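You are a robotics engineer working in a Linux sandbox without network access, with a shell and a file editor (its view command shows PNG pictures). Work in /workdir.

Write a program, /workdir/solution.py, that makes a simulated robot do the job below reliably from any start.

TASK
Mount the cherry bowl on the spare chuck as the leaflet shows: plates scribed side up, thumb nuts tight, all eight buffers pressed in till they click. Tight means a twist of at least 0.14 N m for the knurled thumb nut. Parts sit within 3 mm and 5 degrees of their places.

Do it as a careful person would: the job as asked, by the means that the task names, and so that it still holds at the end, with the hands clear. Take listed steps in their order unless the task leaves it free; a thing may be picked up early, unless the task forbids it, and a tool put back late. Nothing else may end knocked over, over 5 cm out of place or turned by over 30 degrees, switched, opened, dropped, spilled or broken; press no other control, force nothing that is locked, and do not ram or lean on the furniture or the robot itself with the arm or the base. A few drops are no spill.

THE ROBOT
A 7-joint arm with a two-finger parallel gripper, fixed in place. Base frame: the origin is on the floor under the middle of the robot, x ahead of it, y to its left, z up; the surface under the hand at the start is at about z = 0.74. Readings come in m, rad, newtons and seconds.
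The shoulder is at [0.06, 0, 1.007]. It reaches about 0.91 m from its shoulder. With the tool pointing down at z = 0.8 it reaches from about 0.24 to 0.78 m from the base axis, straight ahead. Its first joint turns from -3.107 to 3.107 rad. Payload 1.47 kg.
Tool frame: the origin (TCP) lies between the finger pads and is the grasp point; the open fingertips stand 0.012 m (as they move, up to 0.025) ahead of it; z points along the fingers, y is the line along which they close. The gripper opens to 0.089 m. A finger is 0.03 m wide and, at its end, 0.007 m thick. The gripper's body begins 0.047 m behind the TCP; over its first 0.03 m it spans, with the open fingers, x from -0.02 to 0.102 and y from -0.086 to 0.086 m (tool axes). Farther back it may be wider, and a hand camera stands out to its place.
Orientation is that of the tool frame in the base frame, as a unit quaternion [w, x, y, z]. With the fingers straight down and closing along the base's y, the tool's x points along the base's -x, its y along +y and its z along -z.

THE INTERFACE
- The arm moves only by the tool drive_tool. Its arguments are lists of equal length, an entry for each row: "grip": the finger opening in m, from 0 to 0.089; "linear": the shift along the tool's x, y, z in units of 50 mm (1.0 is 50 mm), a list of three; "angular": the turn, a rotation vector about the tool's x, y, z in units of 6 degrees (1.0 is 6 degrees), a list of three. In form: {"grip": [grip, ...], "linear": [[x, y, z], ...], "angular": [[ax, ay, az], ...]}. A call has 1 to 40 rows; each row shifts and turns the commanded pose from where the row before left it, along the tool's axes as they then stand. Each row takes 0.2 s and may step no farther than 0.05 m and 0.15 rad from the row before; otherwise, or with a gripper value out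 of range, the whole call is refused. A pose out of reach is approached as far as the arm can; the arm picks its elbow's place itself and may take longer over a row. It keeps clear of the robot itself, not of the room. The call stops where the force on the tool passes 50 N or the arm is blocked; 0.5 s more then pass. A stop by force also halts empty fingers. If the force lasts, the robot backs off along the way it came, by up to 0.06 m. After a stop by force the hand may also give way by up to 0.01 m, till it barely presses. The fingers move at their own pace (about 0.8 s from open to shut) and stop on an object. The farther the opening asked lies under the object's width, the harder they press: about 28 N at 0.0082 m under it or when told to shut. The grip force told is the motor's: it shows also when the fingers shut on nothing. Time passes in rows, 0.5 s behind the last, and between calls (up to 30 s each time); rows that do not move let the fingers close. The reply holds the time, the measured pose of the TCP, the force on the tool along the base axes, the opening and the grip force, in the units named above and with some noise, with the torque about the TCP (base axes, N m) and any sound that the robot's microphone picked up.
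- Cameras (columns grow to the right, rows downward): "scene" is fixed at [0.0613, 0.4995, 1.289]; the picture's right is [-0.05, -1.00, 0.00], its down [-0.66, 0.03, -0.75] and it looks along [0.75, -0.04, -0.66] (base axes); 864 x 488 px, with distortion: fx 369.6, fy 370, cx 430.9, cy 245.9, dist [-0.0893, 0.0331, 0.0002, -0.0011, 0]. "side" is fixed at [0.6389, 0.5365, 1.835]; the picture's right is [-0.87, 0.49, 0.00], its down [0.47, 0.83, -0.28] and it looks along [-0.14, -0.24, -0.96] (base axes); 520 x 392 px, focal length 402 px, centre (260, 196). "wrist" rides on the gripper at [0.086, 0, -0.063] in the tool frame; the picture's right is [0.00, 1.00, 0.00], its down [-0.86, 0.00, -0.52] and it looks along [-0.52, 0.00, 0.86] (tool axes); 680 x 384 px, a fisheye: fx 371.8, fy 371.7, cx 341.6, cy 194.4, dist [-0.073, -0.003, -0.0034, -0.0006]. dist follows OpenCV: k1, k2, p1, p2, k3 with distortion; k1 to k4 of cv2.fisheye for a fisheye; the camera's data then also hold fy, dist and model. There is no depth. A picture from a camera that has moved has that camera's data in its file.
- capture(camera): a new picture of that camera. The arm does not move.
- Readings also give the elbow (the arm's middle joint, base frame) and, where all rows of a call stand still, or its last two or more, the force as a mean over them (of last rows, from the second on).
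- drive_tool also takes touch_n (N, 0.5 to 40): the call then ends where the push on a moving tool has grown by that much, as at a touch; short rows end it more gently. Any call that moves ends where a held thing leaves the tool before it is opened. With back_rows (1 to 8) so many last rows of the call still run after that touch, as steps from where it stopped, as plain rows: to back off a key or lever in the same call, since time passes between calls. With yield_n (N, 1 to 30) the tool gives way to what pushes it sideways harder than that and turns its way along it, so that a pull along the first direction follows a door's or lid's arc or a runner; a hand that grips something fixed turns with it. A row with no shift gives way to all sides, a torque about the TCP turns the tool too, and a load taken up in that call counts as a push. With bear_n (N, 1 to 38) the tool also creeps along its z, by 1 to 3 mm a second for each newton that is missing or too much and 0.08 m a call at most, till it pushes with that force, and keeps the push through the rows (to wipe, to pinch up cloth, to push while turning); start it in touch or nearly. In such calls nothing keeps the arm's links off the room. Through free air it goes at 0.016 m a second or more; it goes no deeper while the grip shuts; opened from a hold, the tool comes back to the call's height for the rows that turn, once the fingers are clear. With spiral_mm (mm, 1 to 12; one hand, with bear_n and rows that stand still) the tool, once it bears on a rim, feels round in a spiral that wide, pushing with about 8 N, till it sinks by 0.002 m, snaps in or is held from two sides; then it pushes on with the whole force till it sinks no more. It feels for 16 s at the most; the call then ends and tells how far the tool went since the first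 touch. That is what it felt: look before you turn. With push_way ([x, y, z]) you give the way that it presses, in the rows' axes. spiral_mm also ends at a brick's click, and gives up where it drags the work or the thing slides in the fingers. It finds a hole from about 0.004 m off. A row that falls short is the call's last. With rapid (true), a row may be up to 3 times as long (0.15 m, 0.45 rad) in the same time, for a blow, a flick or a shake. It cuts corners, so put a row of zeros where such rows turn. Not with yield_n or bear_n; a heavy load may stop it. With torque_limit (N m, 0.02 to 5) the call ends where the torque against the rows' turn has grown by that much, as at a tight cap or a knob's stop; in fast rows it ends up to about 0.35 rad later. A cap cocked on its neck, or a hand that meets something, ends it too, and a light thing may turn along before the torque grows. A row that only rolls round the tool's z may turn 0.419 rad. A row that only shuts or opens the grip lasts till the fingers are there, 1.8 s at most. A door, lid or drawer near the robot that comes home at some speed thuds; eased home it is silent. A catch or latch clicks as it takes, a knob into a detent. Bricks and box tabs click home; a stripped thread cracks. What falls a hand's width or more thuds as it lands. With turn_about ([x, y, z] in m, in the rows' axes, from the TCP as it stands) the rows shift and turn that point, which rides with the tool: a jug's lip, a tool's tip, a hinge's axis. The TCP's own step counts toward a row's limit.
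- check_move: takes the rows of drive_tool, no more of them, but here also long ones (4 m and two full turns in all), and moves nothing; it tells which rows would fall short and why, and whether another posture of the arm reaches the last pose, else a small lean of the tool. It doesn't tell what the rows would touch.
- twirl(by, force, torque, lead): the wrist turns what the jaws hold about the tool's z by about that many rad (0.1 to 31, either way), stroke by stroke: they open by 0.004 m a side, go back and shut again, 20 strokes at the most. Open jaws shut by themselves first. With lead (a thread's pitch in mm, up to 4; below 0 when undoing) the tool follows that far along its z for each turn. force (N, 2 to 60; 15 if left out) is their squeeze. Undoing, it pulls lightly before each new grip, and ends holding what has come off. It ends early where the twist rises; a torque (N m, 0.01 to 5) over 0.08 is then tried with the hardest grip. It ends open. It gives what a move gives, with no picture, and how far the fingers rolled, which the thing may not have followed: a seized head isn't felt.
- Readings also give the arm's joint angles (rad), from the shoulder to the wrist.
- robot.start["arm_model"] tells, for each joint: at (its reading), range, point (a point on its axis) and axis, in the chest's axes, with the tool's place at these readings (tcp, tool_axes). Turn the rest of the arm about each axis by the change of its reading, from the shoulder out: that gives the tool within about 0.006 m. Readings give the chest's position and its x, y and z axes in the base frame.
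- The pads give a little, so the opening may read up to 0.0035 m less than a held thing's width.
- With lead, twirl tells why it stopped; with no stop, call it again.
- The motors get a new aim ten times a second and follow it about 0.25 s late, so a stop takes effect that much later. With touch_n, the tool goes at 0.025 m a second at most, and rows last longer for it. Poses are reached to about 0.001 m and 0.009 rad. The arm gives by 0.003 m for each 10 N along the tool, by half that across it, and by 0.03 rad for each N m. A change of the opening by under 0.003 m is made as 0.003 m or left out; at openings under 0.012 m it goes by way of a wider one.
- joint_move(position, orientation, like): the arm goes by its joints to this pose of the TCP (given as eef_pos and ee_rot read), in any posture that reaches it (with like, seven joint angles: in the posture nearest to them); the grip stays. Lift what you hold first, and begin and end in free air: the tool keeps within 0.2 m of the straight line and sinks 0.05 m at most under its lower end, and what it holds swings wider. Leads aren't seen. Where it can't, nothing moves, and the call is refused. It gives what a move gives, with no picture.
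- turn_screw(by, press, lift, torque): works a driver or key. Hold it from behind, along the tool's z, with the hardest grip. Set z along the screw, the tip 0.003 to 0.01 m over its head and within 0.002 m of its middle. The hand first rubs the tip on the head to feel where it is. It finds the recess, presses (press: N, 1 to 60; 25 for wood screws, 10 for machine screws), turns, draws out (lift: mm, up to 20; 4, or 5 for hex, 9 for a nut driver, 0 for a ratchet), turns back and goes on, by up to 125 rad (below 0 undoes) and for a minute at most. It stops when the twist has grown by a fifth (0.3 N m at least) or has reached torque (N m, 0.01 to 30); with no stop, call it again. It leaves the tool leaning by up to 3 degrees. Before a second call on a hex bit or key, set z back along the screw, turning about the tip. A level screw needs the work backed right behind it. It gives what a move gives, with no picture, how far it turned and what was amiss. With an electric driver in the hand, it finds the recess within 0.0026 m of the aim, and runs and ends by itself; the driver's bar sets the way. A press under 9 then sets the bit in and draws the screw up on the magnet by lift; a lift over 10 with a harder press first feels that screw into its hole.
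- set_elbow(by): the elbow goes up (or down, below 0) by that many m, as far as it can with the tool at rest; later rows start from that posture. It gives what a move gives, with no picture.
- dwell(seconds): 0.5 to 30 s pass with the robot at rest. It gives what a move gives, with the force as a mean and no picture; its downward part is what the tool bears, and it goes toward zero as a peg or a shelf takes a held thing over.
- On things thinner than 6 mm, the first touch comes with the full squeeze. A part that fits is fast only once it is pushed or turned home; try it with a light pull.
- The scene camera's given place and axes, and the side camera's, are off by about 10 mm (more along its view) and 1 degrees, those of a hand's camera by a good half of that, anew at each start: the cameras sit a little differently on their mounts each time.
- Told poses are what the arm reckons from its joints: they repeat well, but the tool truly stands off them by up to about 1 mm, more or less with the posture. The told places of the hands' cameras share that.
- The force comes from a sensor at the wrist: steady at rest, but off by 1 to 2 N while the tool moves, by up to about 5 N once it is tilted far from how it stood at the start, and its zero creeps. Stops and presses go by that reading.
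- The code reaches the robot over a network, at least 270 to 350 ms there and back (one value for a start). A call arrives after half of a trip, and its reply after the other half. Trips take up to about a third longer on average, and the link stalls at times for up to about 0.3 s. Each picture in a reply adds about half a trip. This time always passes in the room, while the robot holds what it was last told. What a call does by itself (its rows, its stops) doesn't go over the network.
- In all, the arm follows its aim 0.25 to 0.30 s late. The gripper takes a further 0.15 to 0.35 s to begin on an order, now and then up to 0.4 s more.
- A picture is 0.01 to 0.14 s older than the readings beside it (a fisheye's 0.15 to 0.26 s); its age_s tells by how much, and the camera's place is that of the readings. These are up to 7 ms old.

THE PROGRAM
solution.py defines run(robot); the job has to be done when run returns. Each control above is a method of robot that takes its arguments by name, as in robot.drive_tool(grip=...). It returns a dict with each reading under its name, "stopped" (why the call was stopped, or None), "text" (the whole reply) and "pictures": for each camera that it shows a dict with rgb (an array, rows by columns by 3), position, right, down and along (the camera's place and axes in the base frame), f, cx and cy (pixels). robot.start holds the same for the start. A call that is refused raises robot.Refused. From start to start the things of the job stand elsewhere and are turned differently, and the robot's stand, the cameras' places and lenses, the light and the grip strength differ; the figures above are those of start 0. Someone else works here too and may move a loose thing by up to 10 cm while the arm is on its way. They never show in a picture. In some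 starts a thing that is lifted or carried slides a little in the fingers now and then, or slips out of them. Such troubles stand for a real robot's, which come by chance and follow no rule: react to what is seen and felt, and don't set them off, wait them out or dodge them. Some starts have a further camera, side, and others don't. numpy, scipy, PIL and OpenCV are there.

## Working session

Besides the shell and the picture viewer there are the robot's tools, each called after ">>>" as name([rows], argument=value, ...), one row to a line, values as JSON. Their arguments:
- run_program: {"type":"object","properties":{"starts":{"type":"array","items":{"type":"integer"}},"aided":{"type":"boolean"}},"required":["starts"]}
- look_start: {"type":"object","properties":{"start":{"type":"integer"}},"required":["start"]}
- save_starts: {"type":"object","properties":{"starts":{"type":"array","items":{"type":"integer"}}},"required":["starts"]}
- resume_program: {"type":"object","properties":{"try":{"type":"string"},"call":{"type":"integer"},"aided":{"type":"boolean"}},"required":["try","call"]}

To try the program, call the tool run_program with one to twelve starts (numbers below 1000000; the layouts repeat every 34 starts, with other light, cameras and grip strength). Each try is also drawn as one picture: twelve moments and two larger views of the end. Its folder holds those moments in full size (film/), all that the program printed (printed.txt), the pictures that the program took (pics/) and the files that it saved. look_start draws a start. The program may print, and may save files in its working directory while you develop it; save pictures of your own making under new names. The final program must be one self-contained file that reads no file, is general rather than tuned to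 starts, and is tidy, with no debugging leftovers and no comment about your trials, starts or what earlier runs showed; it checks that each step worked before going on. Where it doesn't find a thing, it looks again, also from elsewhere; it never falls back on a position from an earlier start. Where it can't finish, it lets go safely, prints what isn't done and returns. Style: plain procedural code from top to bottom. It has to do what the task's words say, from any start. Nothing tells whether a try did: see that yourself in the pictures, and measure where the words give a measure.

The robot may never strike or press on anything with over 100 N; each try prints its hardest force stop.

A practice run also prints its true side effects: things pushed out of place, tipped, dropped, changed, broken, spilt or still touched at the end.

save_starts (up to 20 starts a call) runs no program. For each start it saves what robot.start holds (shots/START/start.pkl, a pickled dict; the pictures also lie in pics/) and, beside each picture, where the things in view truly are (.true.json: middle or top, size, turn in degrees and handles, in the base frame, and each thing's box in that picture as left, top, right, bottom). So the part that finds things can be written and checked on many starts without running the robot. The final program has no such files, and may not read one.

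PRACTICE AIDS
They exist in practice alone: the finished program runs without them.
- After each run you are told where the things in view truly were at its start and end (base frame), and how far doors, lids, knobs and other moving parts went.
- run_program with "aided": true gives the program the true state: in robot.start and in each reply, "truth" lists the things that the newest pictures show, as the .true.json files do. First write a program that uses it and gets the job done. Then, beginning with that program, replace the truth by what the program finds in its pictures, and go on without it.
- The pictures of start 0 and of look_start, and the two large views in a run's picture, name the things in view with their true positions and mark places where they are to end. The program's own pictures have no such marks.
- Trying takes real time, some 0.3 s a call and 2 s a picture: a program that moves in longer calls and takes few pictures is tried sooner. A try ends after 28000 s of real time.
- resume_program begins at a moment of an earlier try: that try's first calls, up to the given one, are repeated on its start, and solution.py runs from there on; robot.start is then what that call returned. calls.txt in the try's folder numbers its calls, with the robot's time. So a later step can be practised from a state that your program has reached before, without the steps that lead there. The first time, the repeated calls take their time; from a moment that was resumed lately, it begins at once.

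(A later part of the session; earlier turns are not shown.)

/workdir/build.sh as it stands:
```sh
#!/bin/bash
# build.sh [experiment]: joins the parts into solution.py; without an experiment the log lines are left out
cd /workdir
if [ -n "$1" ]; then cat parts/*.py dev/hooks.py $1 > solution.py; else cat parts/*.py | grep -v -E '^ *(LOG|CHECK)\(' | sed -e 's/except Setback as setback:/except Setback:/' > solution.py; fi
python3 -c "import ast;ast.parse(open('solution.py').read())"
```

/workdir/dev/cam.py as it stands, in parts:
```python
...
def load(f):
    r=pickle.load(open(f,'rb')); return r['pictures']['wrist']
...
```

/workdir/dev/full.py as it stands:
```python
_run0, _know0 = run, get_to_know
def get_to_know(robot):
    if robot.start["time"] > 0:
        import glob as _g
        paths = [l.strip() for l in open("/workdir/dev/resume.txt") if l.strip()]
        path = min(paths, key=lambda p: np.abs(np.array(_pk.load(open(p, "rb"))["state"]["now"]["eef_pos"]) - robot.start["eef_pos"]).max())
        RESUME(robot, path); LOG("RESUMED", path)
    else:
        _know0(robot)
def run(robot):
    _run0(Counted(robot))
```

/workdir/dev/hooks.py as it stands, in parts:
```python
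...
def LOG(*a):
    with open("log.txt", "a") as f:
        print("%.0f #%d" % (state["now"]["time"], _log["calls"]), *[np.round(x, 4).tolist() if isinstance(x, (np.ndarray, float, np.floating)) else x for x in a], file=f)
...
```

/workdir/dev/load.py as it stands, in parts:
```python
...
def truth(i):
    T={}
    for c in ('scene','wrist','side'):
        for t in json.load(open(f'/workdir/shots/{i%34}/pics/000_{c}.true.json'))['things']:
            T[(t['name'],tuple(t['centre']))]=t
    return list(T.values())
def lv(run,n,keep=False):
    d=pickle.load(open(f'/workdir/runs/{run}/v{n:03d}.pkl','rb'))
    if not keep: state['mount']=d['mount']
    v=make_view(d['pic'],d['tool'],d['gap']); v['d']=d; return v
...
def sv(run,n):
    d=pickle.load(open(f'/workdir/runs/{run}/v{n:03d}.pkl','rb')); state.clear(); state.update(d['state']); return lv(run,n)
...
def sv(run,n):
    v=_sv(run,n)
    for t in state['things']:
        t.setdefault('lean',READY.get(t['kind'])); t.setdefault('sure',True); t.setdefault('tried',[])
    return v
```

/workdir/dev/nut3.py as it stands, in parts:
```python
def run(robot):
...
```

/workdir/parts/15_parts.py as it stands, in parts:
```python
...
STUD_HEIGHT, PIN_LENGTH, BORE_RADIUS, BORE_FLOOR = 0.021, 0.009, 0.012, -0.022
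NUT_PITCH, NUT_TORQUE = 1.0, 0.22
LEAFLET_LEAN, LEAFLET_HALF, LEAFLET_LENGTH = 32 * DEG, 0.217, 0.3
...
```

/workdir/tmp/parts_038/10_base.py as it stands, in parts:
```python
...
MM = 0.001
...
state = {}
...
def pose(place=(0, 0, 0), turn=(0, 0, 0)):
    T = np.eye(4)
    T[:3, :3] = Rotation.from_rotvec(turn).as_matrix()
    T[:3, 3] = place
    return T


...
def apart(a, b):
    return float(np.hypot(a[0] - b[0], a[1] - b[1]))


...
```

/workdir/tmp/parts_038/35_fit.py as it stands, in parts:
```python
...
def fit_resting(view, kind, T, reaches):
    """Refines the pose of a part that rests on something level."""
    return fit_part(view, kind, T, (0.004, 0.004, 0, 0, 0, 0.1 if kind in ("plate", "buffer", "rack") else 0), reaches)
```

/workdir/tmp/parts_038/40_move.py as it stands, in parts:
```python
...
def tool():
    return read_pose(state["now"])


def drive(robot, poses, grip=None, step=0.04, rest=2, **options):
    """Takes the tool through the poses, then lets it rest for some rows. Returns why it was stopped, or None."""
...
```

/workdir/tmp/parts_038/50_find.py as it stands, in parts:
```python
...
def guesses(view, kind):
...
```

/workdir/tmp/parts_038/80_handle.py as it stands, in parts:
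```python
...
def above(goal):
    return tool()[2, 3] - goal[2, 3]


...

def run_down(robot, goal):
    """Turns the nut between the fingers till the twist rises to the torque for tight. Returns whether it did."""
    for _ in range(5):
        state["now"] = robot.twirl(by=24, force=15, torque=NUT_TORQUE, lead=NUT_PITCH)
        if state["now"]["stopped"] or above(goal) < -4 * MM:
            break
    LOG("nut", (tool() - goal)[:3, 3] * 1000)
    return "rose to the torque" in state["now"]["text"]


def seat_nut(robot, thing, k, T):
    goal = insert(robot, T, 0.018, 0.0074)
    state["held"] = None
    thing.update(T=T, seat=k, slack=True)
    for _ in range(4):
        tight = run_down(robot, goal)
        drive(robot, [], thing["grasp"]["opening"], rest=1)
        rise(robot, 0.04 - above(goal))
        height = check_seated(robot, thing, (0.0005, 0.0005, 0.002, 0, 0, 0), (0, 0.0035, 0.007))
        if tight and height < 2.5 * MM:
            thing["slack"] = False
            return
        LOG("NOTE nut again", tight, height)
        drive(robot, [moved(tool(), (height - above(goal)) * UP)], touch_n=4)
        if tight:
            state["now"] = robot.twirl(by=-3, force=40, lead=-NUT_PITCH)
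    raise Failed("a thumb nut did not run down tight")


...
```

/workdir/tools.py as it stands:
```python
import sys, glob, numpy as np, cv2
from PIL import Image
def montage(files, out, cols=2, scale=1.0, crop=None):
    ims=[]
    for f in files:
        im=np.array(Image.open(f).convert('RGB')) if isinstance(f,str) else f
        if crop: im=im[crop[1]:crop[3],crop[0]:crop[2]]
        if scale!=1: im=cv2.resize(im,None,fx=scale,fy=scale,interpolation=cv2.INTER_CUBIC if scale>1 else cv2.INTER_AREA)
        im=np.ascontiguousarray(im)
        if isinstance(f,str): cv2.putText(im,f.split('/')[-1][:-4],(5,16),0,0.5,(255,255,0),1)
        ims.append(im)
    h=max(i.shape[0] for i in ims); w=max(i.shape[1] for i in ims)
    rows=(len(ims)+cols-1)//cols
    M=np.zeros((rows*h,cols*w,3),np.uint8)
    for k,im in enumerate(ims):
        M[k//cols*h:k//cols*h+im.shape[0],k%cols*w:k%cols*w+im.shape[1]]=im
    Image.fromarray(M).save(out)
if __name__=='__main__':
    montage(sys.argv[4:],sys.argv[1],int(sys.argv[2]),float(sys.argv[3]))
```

>>> resume_program(try="039_start141", call=112, aided=true)

```text
start 141: the program ran to its end; ended at 1065 s after 272 calls; force stops 0; side effects: none; picture: runs/042_start141/film.png
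truly, at the start (base frame, m): quarter plate middle [0.431, 0.343, 0.746], turned 113.0 degrees; quarter plate middle [0.341, -0.083, 0.746], turned 103.0 degrees; quarter plate middle [0.32, 0.164, 0.746], turned 143.0 degrees; quarter plate middle [0.518, 0.13, 0.746], turned 4.0 degrees; padded support plug middle [0.448, 0.061, 0.775], turned 151.0 degrees; upturned cherry bowl middle [0.449, -0.415, 0.769], turned 49.0 degrees; knurled thumb nut middle [0.612, 0.206, 0.747], turned 129.0 degrees; knurled thumb nut middle [0.581, 0.304, 0.747], turned -140.0 degrees; knurled thumb nut middle [0.504, 0.033, 0.747], turned 59.0 degrees; knurled thumb nut middle [0.532, 0.252, 0.747], turned 166.0 degrees; rubber buffer middle [0.606, -0.461, 0.749], turned -72.0 degrees; rubber buffer middle [0.602, -0.171, 0.749], turned -90.0 degrees; rubber buffer middle [0.654, -0.037, 0.749], turned 67.0 degrees; rubber buffer middle [0.487, -0.208, 0.749], turned 126.0 degrees; rubber buffer middle [0.599, -0.023, 0.749], turned 102.0 degrees; rubber buffer middle [0.719, -0.287, 0.749], turned 1.0 degrees
truly, at the end (base frame, m): quarter plate middle [0.431, 0.343, 0.746], turned 113.0 degrees; quarter plate middle [0.452, -0.088, 0.812], turned 180.0 degrees; quarter plate middle [0.32, 0.164, 0.746], turned 143.0 degrees; quarter plate middle [0.518, 0.13, 0.746], turned 4.0 degrees; padded support plug middle [0.448, 0.061, 0.775], turned 151.0 degrees; upturned cherry bowl middle [0.449, -0.415, 0.769], turned 49.0 degrees; knurled thumb nut middle [0.465, -0.087, 0.825], turned 79.0 degrees; knurled thumb nut middle [0.581, 0.304, 0.747], turned -140.0 degrees; knurled thumb nut middle [0.448, 0.228, 0.747], turned 85.0 degrees; knurled thumb nut middle [0.532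, 0.252, 0.747], turned 166.0 degrees; rubber buffer middle [0.606, -0.461, 0.749], turned -72.0 degrees; rubber buffer middle [0.602, -0.171, 0.749], turned -90.0 degrees; rubber buffer middle [0.654, -0.037, 0.749], turned 67.0 degrees; rubber buffer middle [0.389, -0.28, 0.749], turned 10.0 degrees; rubber buffer middle [0.597, 0.051, 0.749], turned 30.0 degrees; rubber buffer middle [0.719, -0.287, 0.749], turned 1.0 degrees
again 83.0 79.0 [0.26, 0.24, 0.14, 0.05, 0.26, 0.18]
again 79.0 78.0 [0.22, 0.25, 0.16, 0.05, 0.25, 0.23]
again 78.0 78.0 [0.21, 0.23, 0.13, 0.05, 0.25, 0.2]
again 78.0 77.0 [0.22, 0.22, 0.16, 0.09, 0.19, 0.17]
again 77.0 77.0 [0.22, 0.24, 0.1, 0.09, 0.19, 0.24]
pressed [-17.6, 5.6, 37.6] 0.00014136013499777
after press 77.0 77.0 [0.2, 0.23, 0.17, 0.1, 0.22, 0.21]
pressed [-15.8, 2.9, 37.4] -5.863986500220797e-05
after press 77.0 77.0 [0.18, 0.21, 0.14, 0.07, 0.19, 0.26]
pressed [-16.8, 5.0, 37.3] 0.00014136013499777
after press 77.0 77.0 [0.21, 0.21, 0.14, 0.09, 0.17, 0.22]
pressed [-16.6, 3.0, 36.2] 4.136013499778102e-05
after press 77.0 76.0 [0.19, 0.25, 0.17, 0.05, 0.14, 0.2]
cycle 77.0 77.0 [0.4653, -0.0873, 0.8454] [0.2, 0.4, 0.1]
hand 77.0 76.0 [0.2, 0.27, 0.13, 0.08, 0.17, 0.23]
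cycle 110.0 80.0 [0.4649, -0.0872, 0.8456] [0.5, 0.4, -0.1]
hand 80.0 79.0 [0.27, 0.2, 0.11, 0.07, 0.26, 0.13]
cycle 139.0 80.0 [0.4652, -0.0874, 0.8454] [0.3, 0.3, 0.1]
hand 80.0 79.0 [0.23, 0.18, 0.11, 0.06, 0.25, 0.19]
cycle 137.0 80.0 [0.4649, -0.0872, 0.8454] [0.4, 0.2, -0.1]
hand 80.0 78.0 [0.26, 0.22, 0.15, 0.08, 0.25, 0.17]
cycle 136.0 80.0 [0.4654, -0.0873, 0.8459] [-0.1, -0.1, 0.0]
hand 80.0 79.0 [0.26, 0.15, 0.14, 0.05, 0.22, 0.21]
cycle 138.0 80.0 [0.4654, -0.0874, 0.846] [0.3, 0.1, 0.2]
hand 80.0 79.0 [0.25, 0.17, 0.13, 0.04, 0.26, 0.11]
cycle 139.0 78.0 [0.4652, -0.0873, 0.8456] [0.4, -0.1, 0.4]
hand 78.0 78.0 [0.19, 0.21, 0.09, 0.08, 0.18, 0.18]
cycle 139.0 79.0 [0.4655, -0.0873, 0.8454] [0.0, 0.0, 0.0]
hand 79.0 79.0 [0.19, 0.22, 0.1, 0.07, 0.23, 0.18]
```

```bash
cd /workdir; grep -h "NOTE nut again" runs/0[23]*/log.txt | wc -l; grep -h " nut \[" runs/0[23]*/log.txt | grep -E "#[0-9]+ nut" | wc -l; grep -h twirl runs/02[4-9]*/log.txt runs/03[0-8]*/log.txt | grep -o "stopped: [a-z ,]*" | sort | uniq -c
python3 - <<'E'
def sub(f,a,b):
    s=open(f).read(); assert s.count(a)==1,(f,a,s.count(a)); open(f,'w').write(s.replace(a,b))
sub('parts/15_parts.py','NUT_PITCH, NUT_TORQUE = 1.0, 0.22','NUT_PITCH, NUT_SNUG, NUT_TIGHT = 1.0, 0.2, 0.16')
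s=open('parts/80_handle.py').read()
a=s.index('def run_down'); b=s.index('def seat_nut')
s=s[:a]+'''def run_down(robot, goal):
    """Spins the nut down its stud till the twist rises."""
    for _ in range(5):
        state["now"] = robot.twirl(by=24, force=15, torque=NUT_SNUG, lead=NUT_PITCH)
        if state["now"]["stopped"] or above(goal) < -4 * MM:
            break
    LOG("nut", (tool() - goal)[:3, 3] * 1000)


def tighten(robot, opening):
    """Turns the nut on with the hardest grip, so far that the fingers slip over its knurl. Returns the greatest twist."""
    spare = state["model"]["range"][6][1] - state["now"]["joint angles"][6]
    drive(robot, [tool() @ pose(turn=(0, 0, min(spare - 1.2, 0)))], opening)
    idle, twists = state["now"]["moment"][2], []
    drive(robot, [], 0, rest=1)
    drive(robot, [], rest=1)
    for _ in range(9):
        drive(robot, [tool() @ pose(turn=(0, 0, 0.11))], rest=0)
        twists.append(state["now"]["moment"][2] - idle)
    drive(robot, [], opening, rest=1)
    LOG("twists", idle, np.array(twists))
    return max(twists)


'''+s[b:]
open('parts/80_handle.py','w').write(s)
sub('parts/80_handle.py','''        tight = run_down(robot, goal)
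        drive(robot, [], thing["grasp"]["opening"], rest=1)
''','''        run_down(robot, goal)
        tight = tighten(robot, thing["grasp"]["opening"]) >= NUT_TIGHT
''')
E
cat parts/20_arm.py; python3 -c "
import pickle;d=pickle.load(open('/workdir/shots/0/start.pkl','rb'));print(d['arm_model']['range'])"
```

```text
0
239
    224 stopped: the twist at the wrist rose to the torque asked for


# ---------------------------------------------------------------- the arm's kinematics

def arm_frames(q):
    """Joint points, joint axes and tool poses for rows of joint angles."""
    model = state["model"]
    R = np.tile(np.eye(3), (len(q), 1, 1))
    t = np.tile(model["chest"], (len(q), 1))
    points, axes = [], []
    for k in range(7):
        points.append(R @ model["point"][k] + t)
        axes.append(R @ model["axis"][k])
        R = R @ Rotation.from_rotvec(np.outer(q[:, k] - model["at"][k], model["axis"][k])).as_matrix()
        t = points[k] - R @ model["point"][k]
    T = np.tile(np.eye(4), (len(q), 1, 1))
    T[:, :3, :3] = R @ model["tool_axes"].T
    T[:, :3, 3] = R @ model["tcp"] + t
    return np.stack(points, 1), np.stack(axes, 1), T


def bearing(place):
    shoulder = state["model"]["point"][0]
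    return np.arctan2(place[..., 1] - shoulder[1], place[..., 0] - shoulder[0])


def postures(goals):
    """Elbow-up joint angles for tool poses, and how much room the joints have there (below 0: none)."""
    goals = np.asarray(goals)
    q = np.tile([0.0, 0.3, 0.0, 1.8, 0.0, 1.1, 0.0], (len(goals), 1))
    q[:, 0] = bearing(goals[:, :3, 3])
    weight = np.array([1, 1, 0.3, 1, 1, 1, 0])
    for _ in range(40):
        points, axes, T = arm_frames(q)
        z, z_goal = T[:, :3, 2], goals[:, :3, 2]
        miss = np.hstack([goals[:, :3, 3] - T[:, :3, 3], 0.3 * (z_goal - z)])
        J = np.concatenate([np.cross(axes, T[:, None, :3, 3] - points), 0.3 * np.cross(axes, z[:, None])], 2)
        J = J * weight[:, None]
        pull = np.linalg.solve(J.transpose(0, 2, 1) @ J + 2e-4 * np.eye(6), miss[..., None])
        step = (J @ pull)[..., 0] * weight
        q += step / np.maximum(1, np.abs(step).max(1, keepdims=True) / 0.25)
        q[:, 3] = np.minimum(q[:, 3], 3.1)
    x_goal = goals[:, :3, 0]
    q[:, 6] = np.arctan2((x_goal * T[:, :3, 1]).sum(1), (x_goal * T[:, :3, 0]).sum(1))
    stretch = np.linalg.norm(points[:, 5] - points[:, 1], axis=1)
    room = np.min([2.9 - np.abs(q[:, 6]), 2.2 - np.abs(q[:, 4]), 3.0 - q[:, 3], q[:, 5] - 0.12,
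                   2.6 - q[:, 5], 10 * (0.6465 - stretch)], 0)
    return q, np.where(np.linalg.norm(miss, axis=1) < 1 * MM, room, -1.0)
[[-3.05433, 3.05433], [-2.02458, 2.05949], [-3.05433, 3.05433], [-0.05236, 3.15905], [-3.05433, 3.05433], [-1.65806, 3.10669], [-3.05433, 3.05433]]
```

```bash
cd /workdir; cat dev/load.py | head -40; grep -n "snap" runs/039_start140/log.txt | head -5; ls runs/039_start140 | head -12; ls tmp | head -50
```

```text
import pickle, glob, json, numpy as np, sys
sys.path.insert(0,'/workdir')
import tools
np.set_printoptions(precision=4,suppress=True,linewidth=200)
exec(''.join(open(f).read() for f in sorted(glob.glob('/workdir/parts/*.py'))))
def LOG(*a): pass
def told_camera(w):
    C=np.eye(4); C[:3,:3]=Rotation.from_matrix(np.array([w['right'],w['down'],w['along']]).T).as_matrix(); C[:3,3]=w['position']; return C
def read_pose(r):
    q=r['ee_rot']; return pose(r['eef_pos'],Rotation.from_quat(list(q[1:])+[q[0]]).as_rotvec())
def init(i):
    s=pickle.load(open(f'/workdir/shots/{i%34}/start.pkl','rb'))
    state.clear()
    state['model']={k:np.array(v,float) for k,v in s['arm_model'].items()}; state['model']['chest']=np.array(s['chest position'])
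    state['mount']=inverse(read_pose(s))@told_camera(s['pictures']['wrist'])
    state['now']=s; state['things']=[]; state['held']=None; state['grip']=OPEN
    return s
def truth(i):
    T={}
    for c in ('scene','wrist','side'):
        for t in json.load(open(f'/workdir/shots/{i%34}/pics/000_{c}.true.json'))['things']:
            T[(t['name'],tuple(t['centre']))]=t
    return list(T.values())
def lv(run,n,keep=False):
    d=pickle.load(open(f'/workdir/runs/{run}/v{n:03d}.pkl','rb'))
    if not keep: state['mount']=d['mount']
    v=make_view(d['pic'],d['tool'],d['gap']); v['d']=d; return v
def mont(run,ns,cols=3,scale=0.8,crop=None,out='/workdir/tmp/m.png'):
    ims=[]
    for n in ns:
        im=pickle.load(open(f'/workdir/runs/{run}/v{n:03d}.pkl','rb'))['pic']['rgb'].copy()
        if crop: im=np.ascontiguousarray(im[crop[1]:crop[3],crop[0]:crop[2]])
        cv2.putText(im,str(n),(5,20),0,0.6,(255,255,0),2); ims.append(im)
    tools.montage(ims,out,cols,scale)
def true_T(t):
    k=t['name'].split()[-1]; c=t['centre']; y=t['yaw']*DEG
    if k=='plate': return flat(c[0],c[1],BENCH,y)@pose((-0.0522,0,0))
    if k=='buffer': return lying(np.array(c)+0.0045*way(y),y)
    return flat(c[0],c[1],BENCH,0)
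def ck(run,n=-1):
4:10 #3 snap 1
7:16 #5 snap 2
10:22 #7 snap 3
14:30 #10 snap 4
17:36 #12 snap 5
calls.txt
film
film.png
log.txt
pics
printed.txt
solution.py
v001.pkl
v002.pkl
v003.pkl
v004.pkl
v005.pkl
a.py
h1.txt
h_0_1.pkl
h_16_2.pkl
h_17_2.pkl
h_18_2.pkl
h_19_2.pkl
h_20_0.pkl
h_24_2.pkl
h_28_2.pkl
h_30_0.pkl
h_31_2.pkl
h_32_2.pkl
h_3_2.pkl
h_5_1.pkl
h_8_2.pkl
loc.pkl
m.png
m2.png
parts_029
parts_033
parts_038
sc0.png
sc12.png
sc18.png
sc24.png
sc30.png
sc6.png
strays.pkl
```

```bash
cd /workdir; python3 - <<'E'
exec(open('/workdir/dev/load.py').read())
im=pickle.load(open('runs/039_start140/v003.pkl','rb'))['pic']['rgb']
ims=[pickle.load(open('runs/039_start140/v%03d.pkl'%n,'rb'))['pic']['rgb'] for n in (2,3)]
from PIL import Image
Image.fromarray(np.vstack(ims)).save('tmp/m.png')
E
ls pics | head -30; ls runs | head -8
```

```text
003_start0
004_start0
005_start0
006_start0
006_start24
006_start30
006_start8
007_start0
```

View /workdir/tmp/m.png

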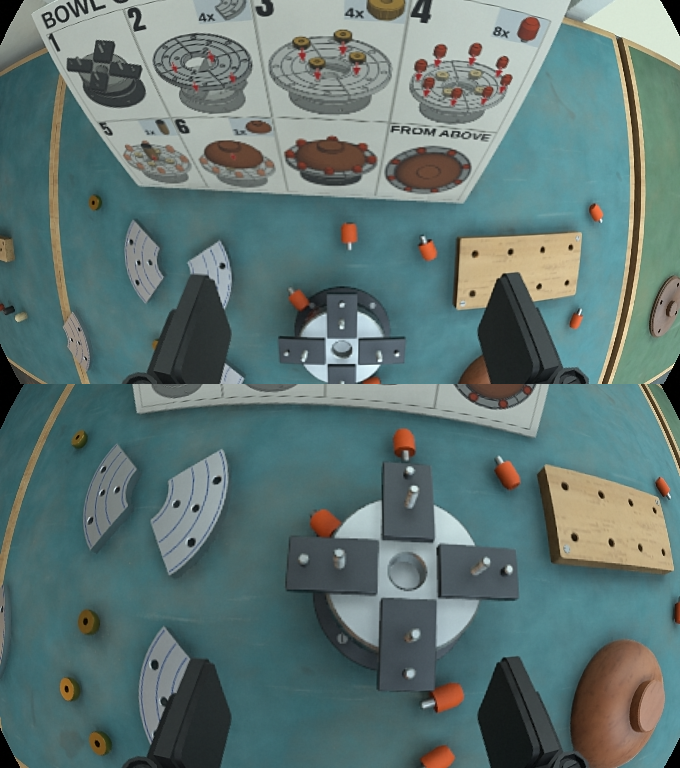

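```bash
cd /workdir; cat > dev/t20.py <<'E'
exec(open('/workdir/dev/load.py').read())
import os,sys
from multiprocessing import Pool
def one(run):
    L=[l.split() for l in open(f'/workdir/runs/{run}/log.txt') if len(l.split())>2]
    last=0
    for w in L:
        if w[2]=='snap': last=int(w[3])
        if w[2]=='counts': break
    s=int(run.split('start')[1]); 
    tp=[t['centre'] for t in truth(s) if 'plug' in t['name']]
    sv(run,last); out=[]
    for n in range(max(last-9,12),last+1):
        v=lv(run,n)
        for g in guesses(v,'plug'):
            T,sc=fit_resting(v,'plug',g,(4,2.5,2))
            if sc>0.4: out.append(('T' if tp and apart(T[:3,3],tp[0])<0.02 else 'f')+'%.2f'%sc)
    return run+' '+' '.join(out)
runs=[os.path.basename(d) for d in sorted(glob.glob('/workdir/runs/029*')+glob.glob('/workdir/runs/027*')+glob.glob('/workdir/runs/038*'))]
with Pool(6) as p:
    for r in p.map(one,runs): print(r)
E
timeout 560 python3 dev/t20.py 2>&1 | tail -40
```

```text
027_start34 f0.41 T0.96 T1.00 T1.00 f0.42 T1.00
027_start35 T1.00 f0.43 f0.57
027_start36 T0.71 f0.41 T0.67 f0.44 T0.81 f0.47 f0.53
027_start41 f0.50 T1.00 f0.44
027_start43 T0.59 T0.98 T0.90 T0.98 f0.41 T0.65
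027_start44 T0.80 f0.46 f0.46 f0.41 T0.78 f0.41 T1.00 f0.44
027_start45 f0.47 T0.83 T1.00 f0.41 f0.41 f0.56
027_start46 f0.41 T0.90
027_start47 T0.78 f0.41
027_start50 f0.41 T1.00 T1.00 f0.52
027_start51 T0.94 T0.85 f0.59 f0.45 T1.00
027_start54 T0.91 T0.84
029_start50 T1.00 T1.00 f0.58
029_start54 T0.88 T0.94
029_start55 f0.44 T0.97 T1.00
029_start56 T1.00 f0.43 T1.00 T1.00 f0.54
029_start57 f0.41 T1.00 f0.41 f0.65 f0.50
029_start58 f0.50 T0.94 f0.48 T1.00 T0.84 f0.50
029_start59 T0.88
029_start60 T0.98
029_start61 f0.50 T1.00 T1.00 f0.52 f0.50
029_start62 f0.41 T0.92 T0.87 f0.43 f0.58
029_start65 f0.48 T0.94 f0.54 T0.95 f0.52
038_start102 T1.00 f0.41 T0.98 f0.76 f0.63 f0.48
038_start105 f0.55 f0.41
038_start108 T0.97 f0.44 T0.78 f0.44 T0.75 T0.71
038_start111 T0.88 T0.92 f0.41 f0.41 T1.00 f0.44 T0.65
038_start114 T1.00 T1.00 f0.46 T1.00
038_start117 T1.00 T0.75 f0.42 f0.45
038_start120 T0.54 T0.50 f0.41 f0.41 T0.50 T0.60 f0.56 T0.81 f0.56 T0.72 f0.44 T0.84
038_start123 T0.98 f0.52 T0.94 T1.00 T0.97
038_start126 T0.97 f0.60 f0.41 T0.88 T0.84 f0.41 f0.41
038_start129 T1.00 T0.90 f0.46 T0.96 f0.59
038_start132 T0.88 T0.81 f0.43 f0.41 f0.47 f0.56 T1.00 f0.45 f0.41 f0.42 T1.00 T1.00
038_start135 f0.59 T1.00 T0.96
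```

```bash
cd /workdir; ./build.sh dev/full.py
```

```text
(no output)
```

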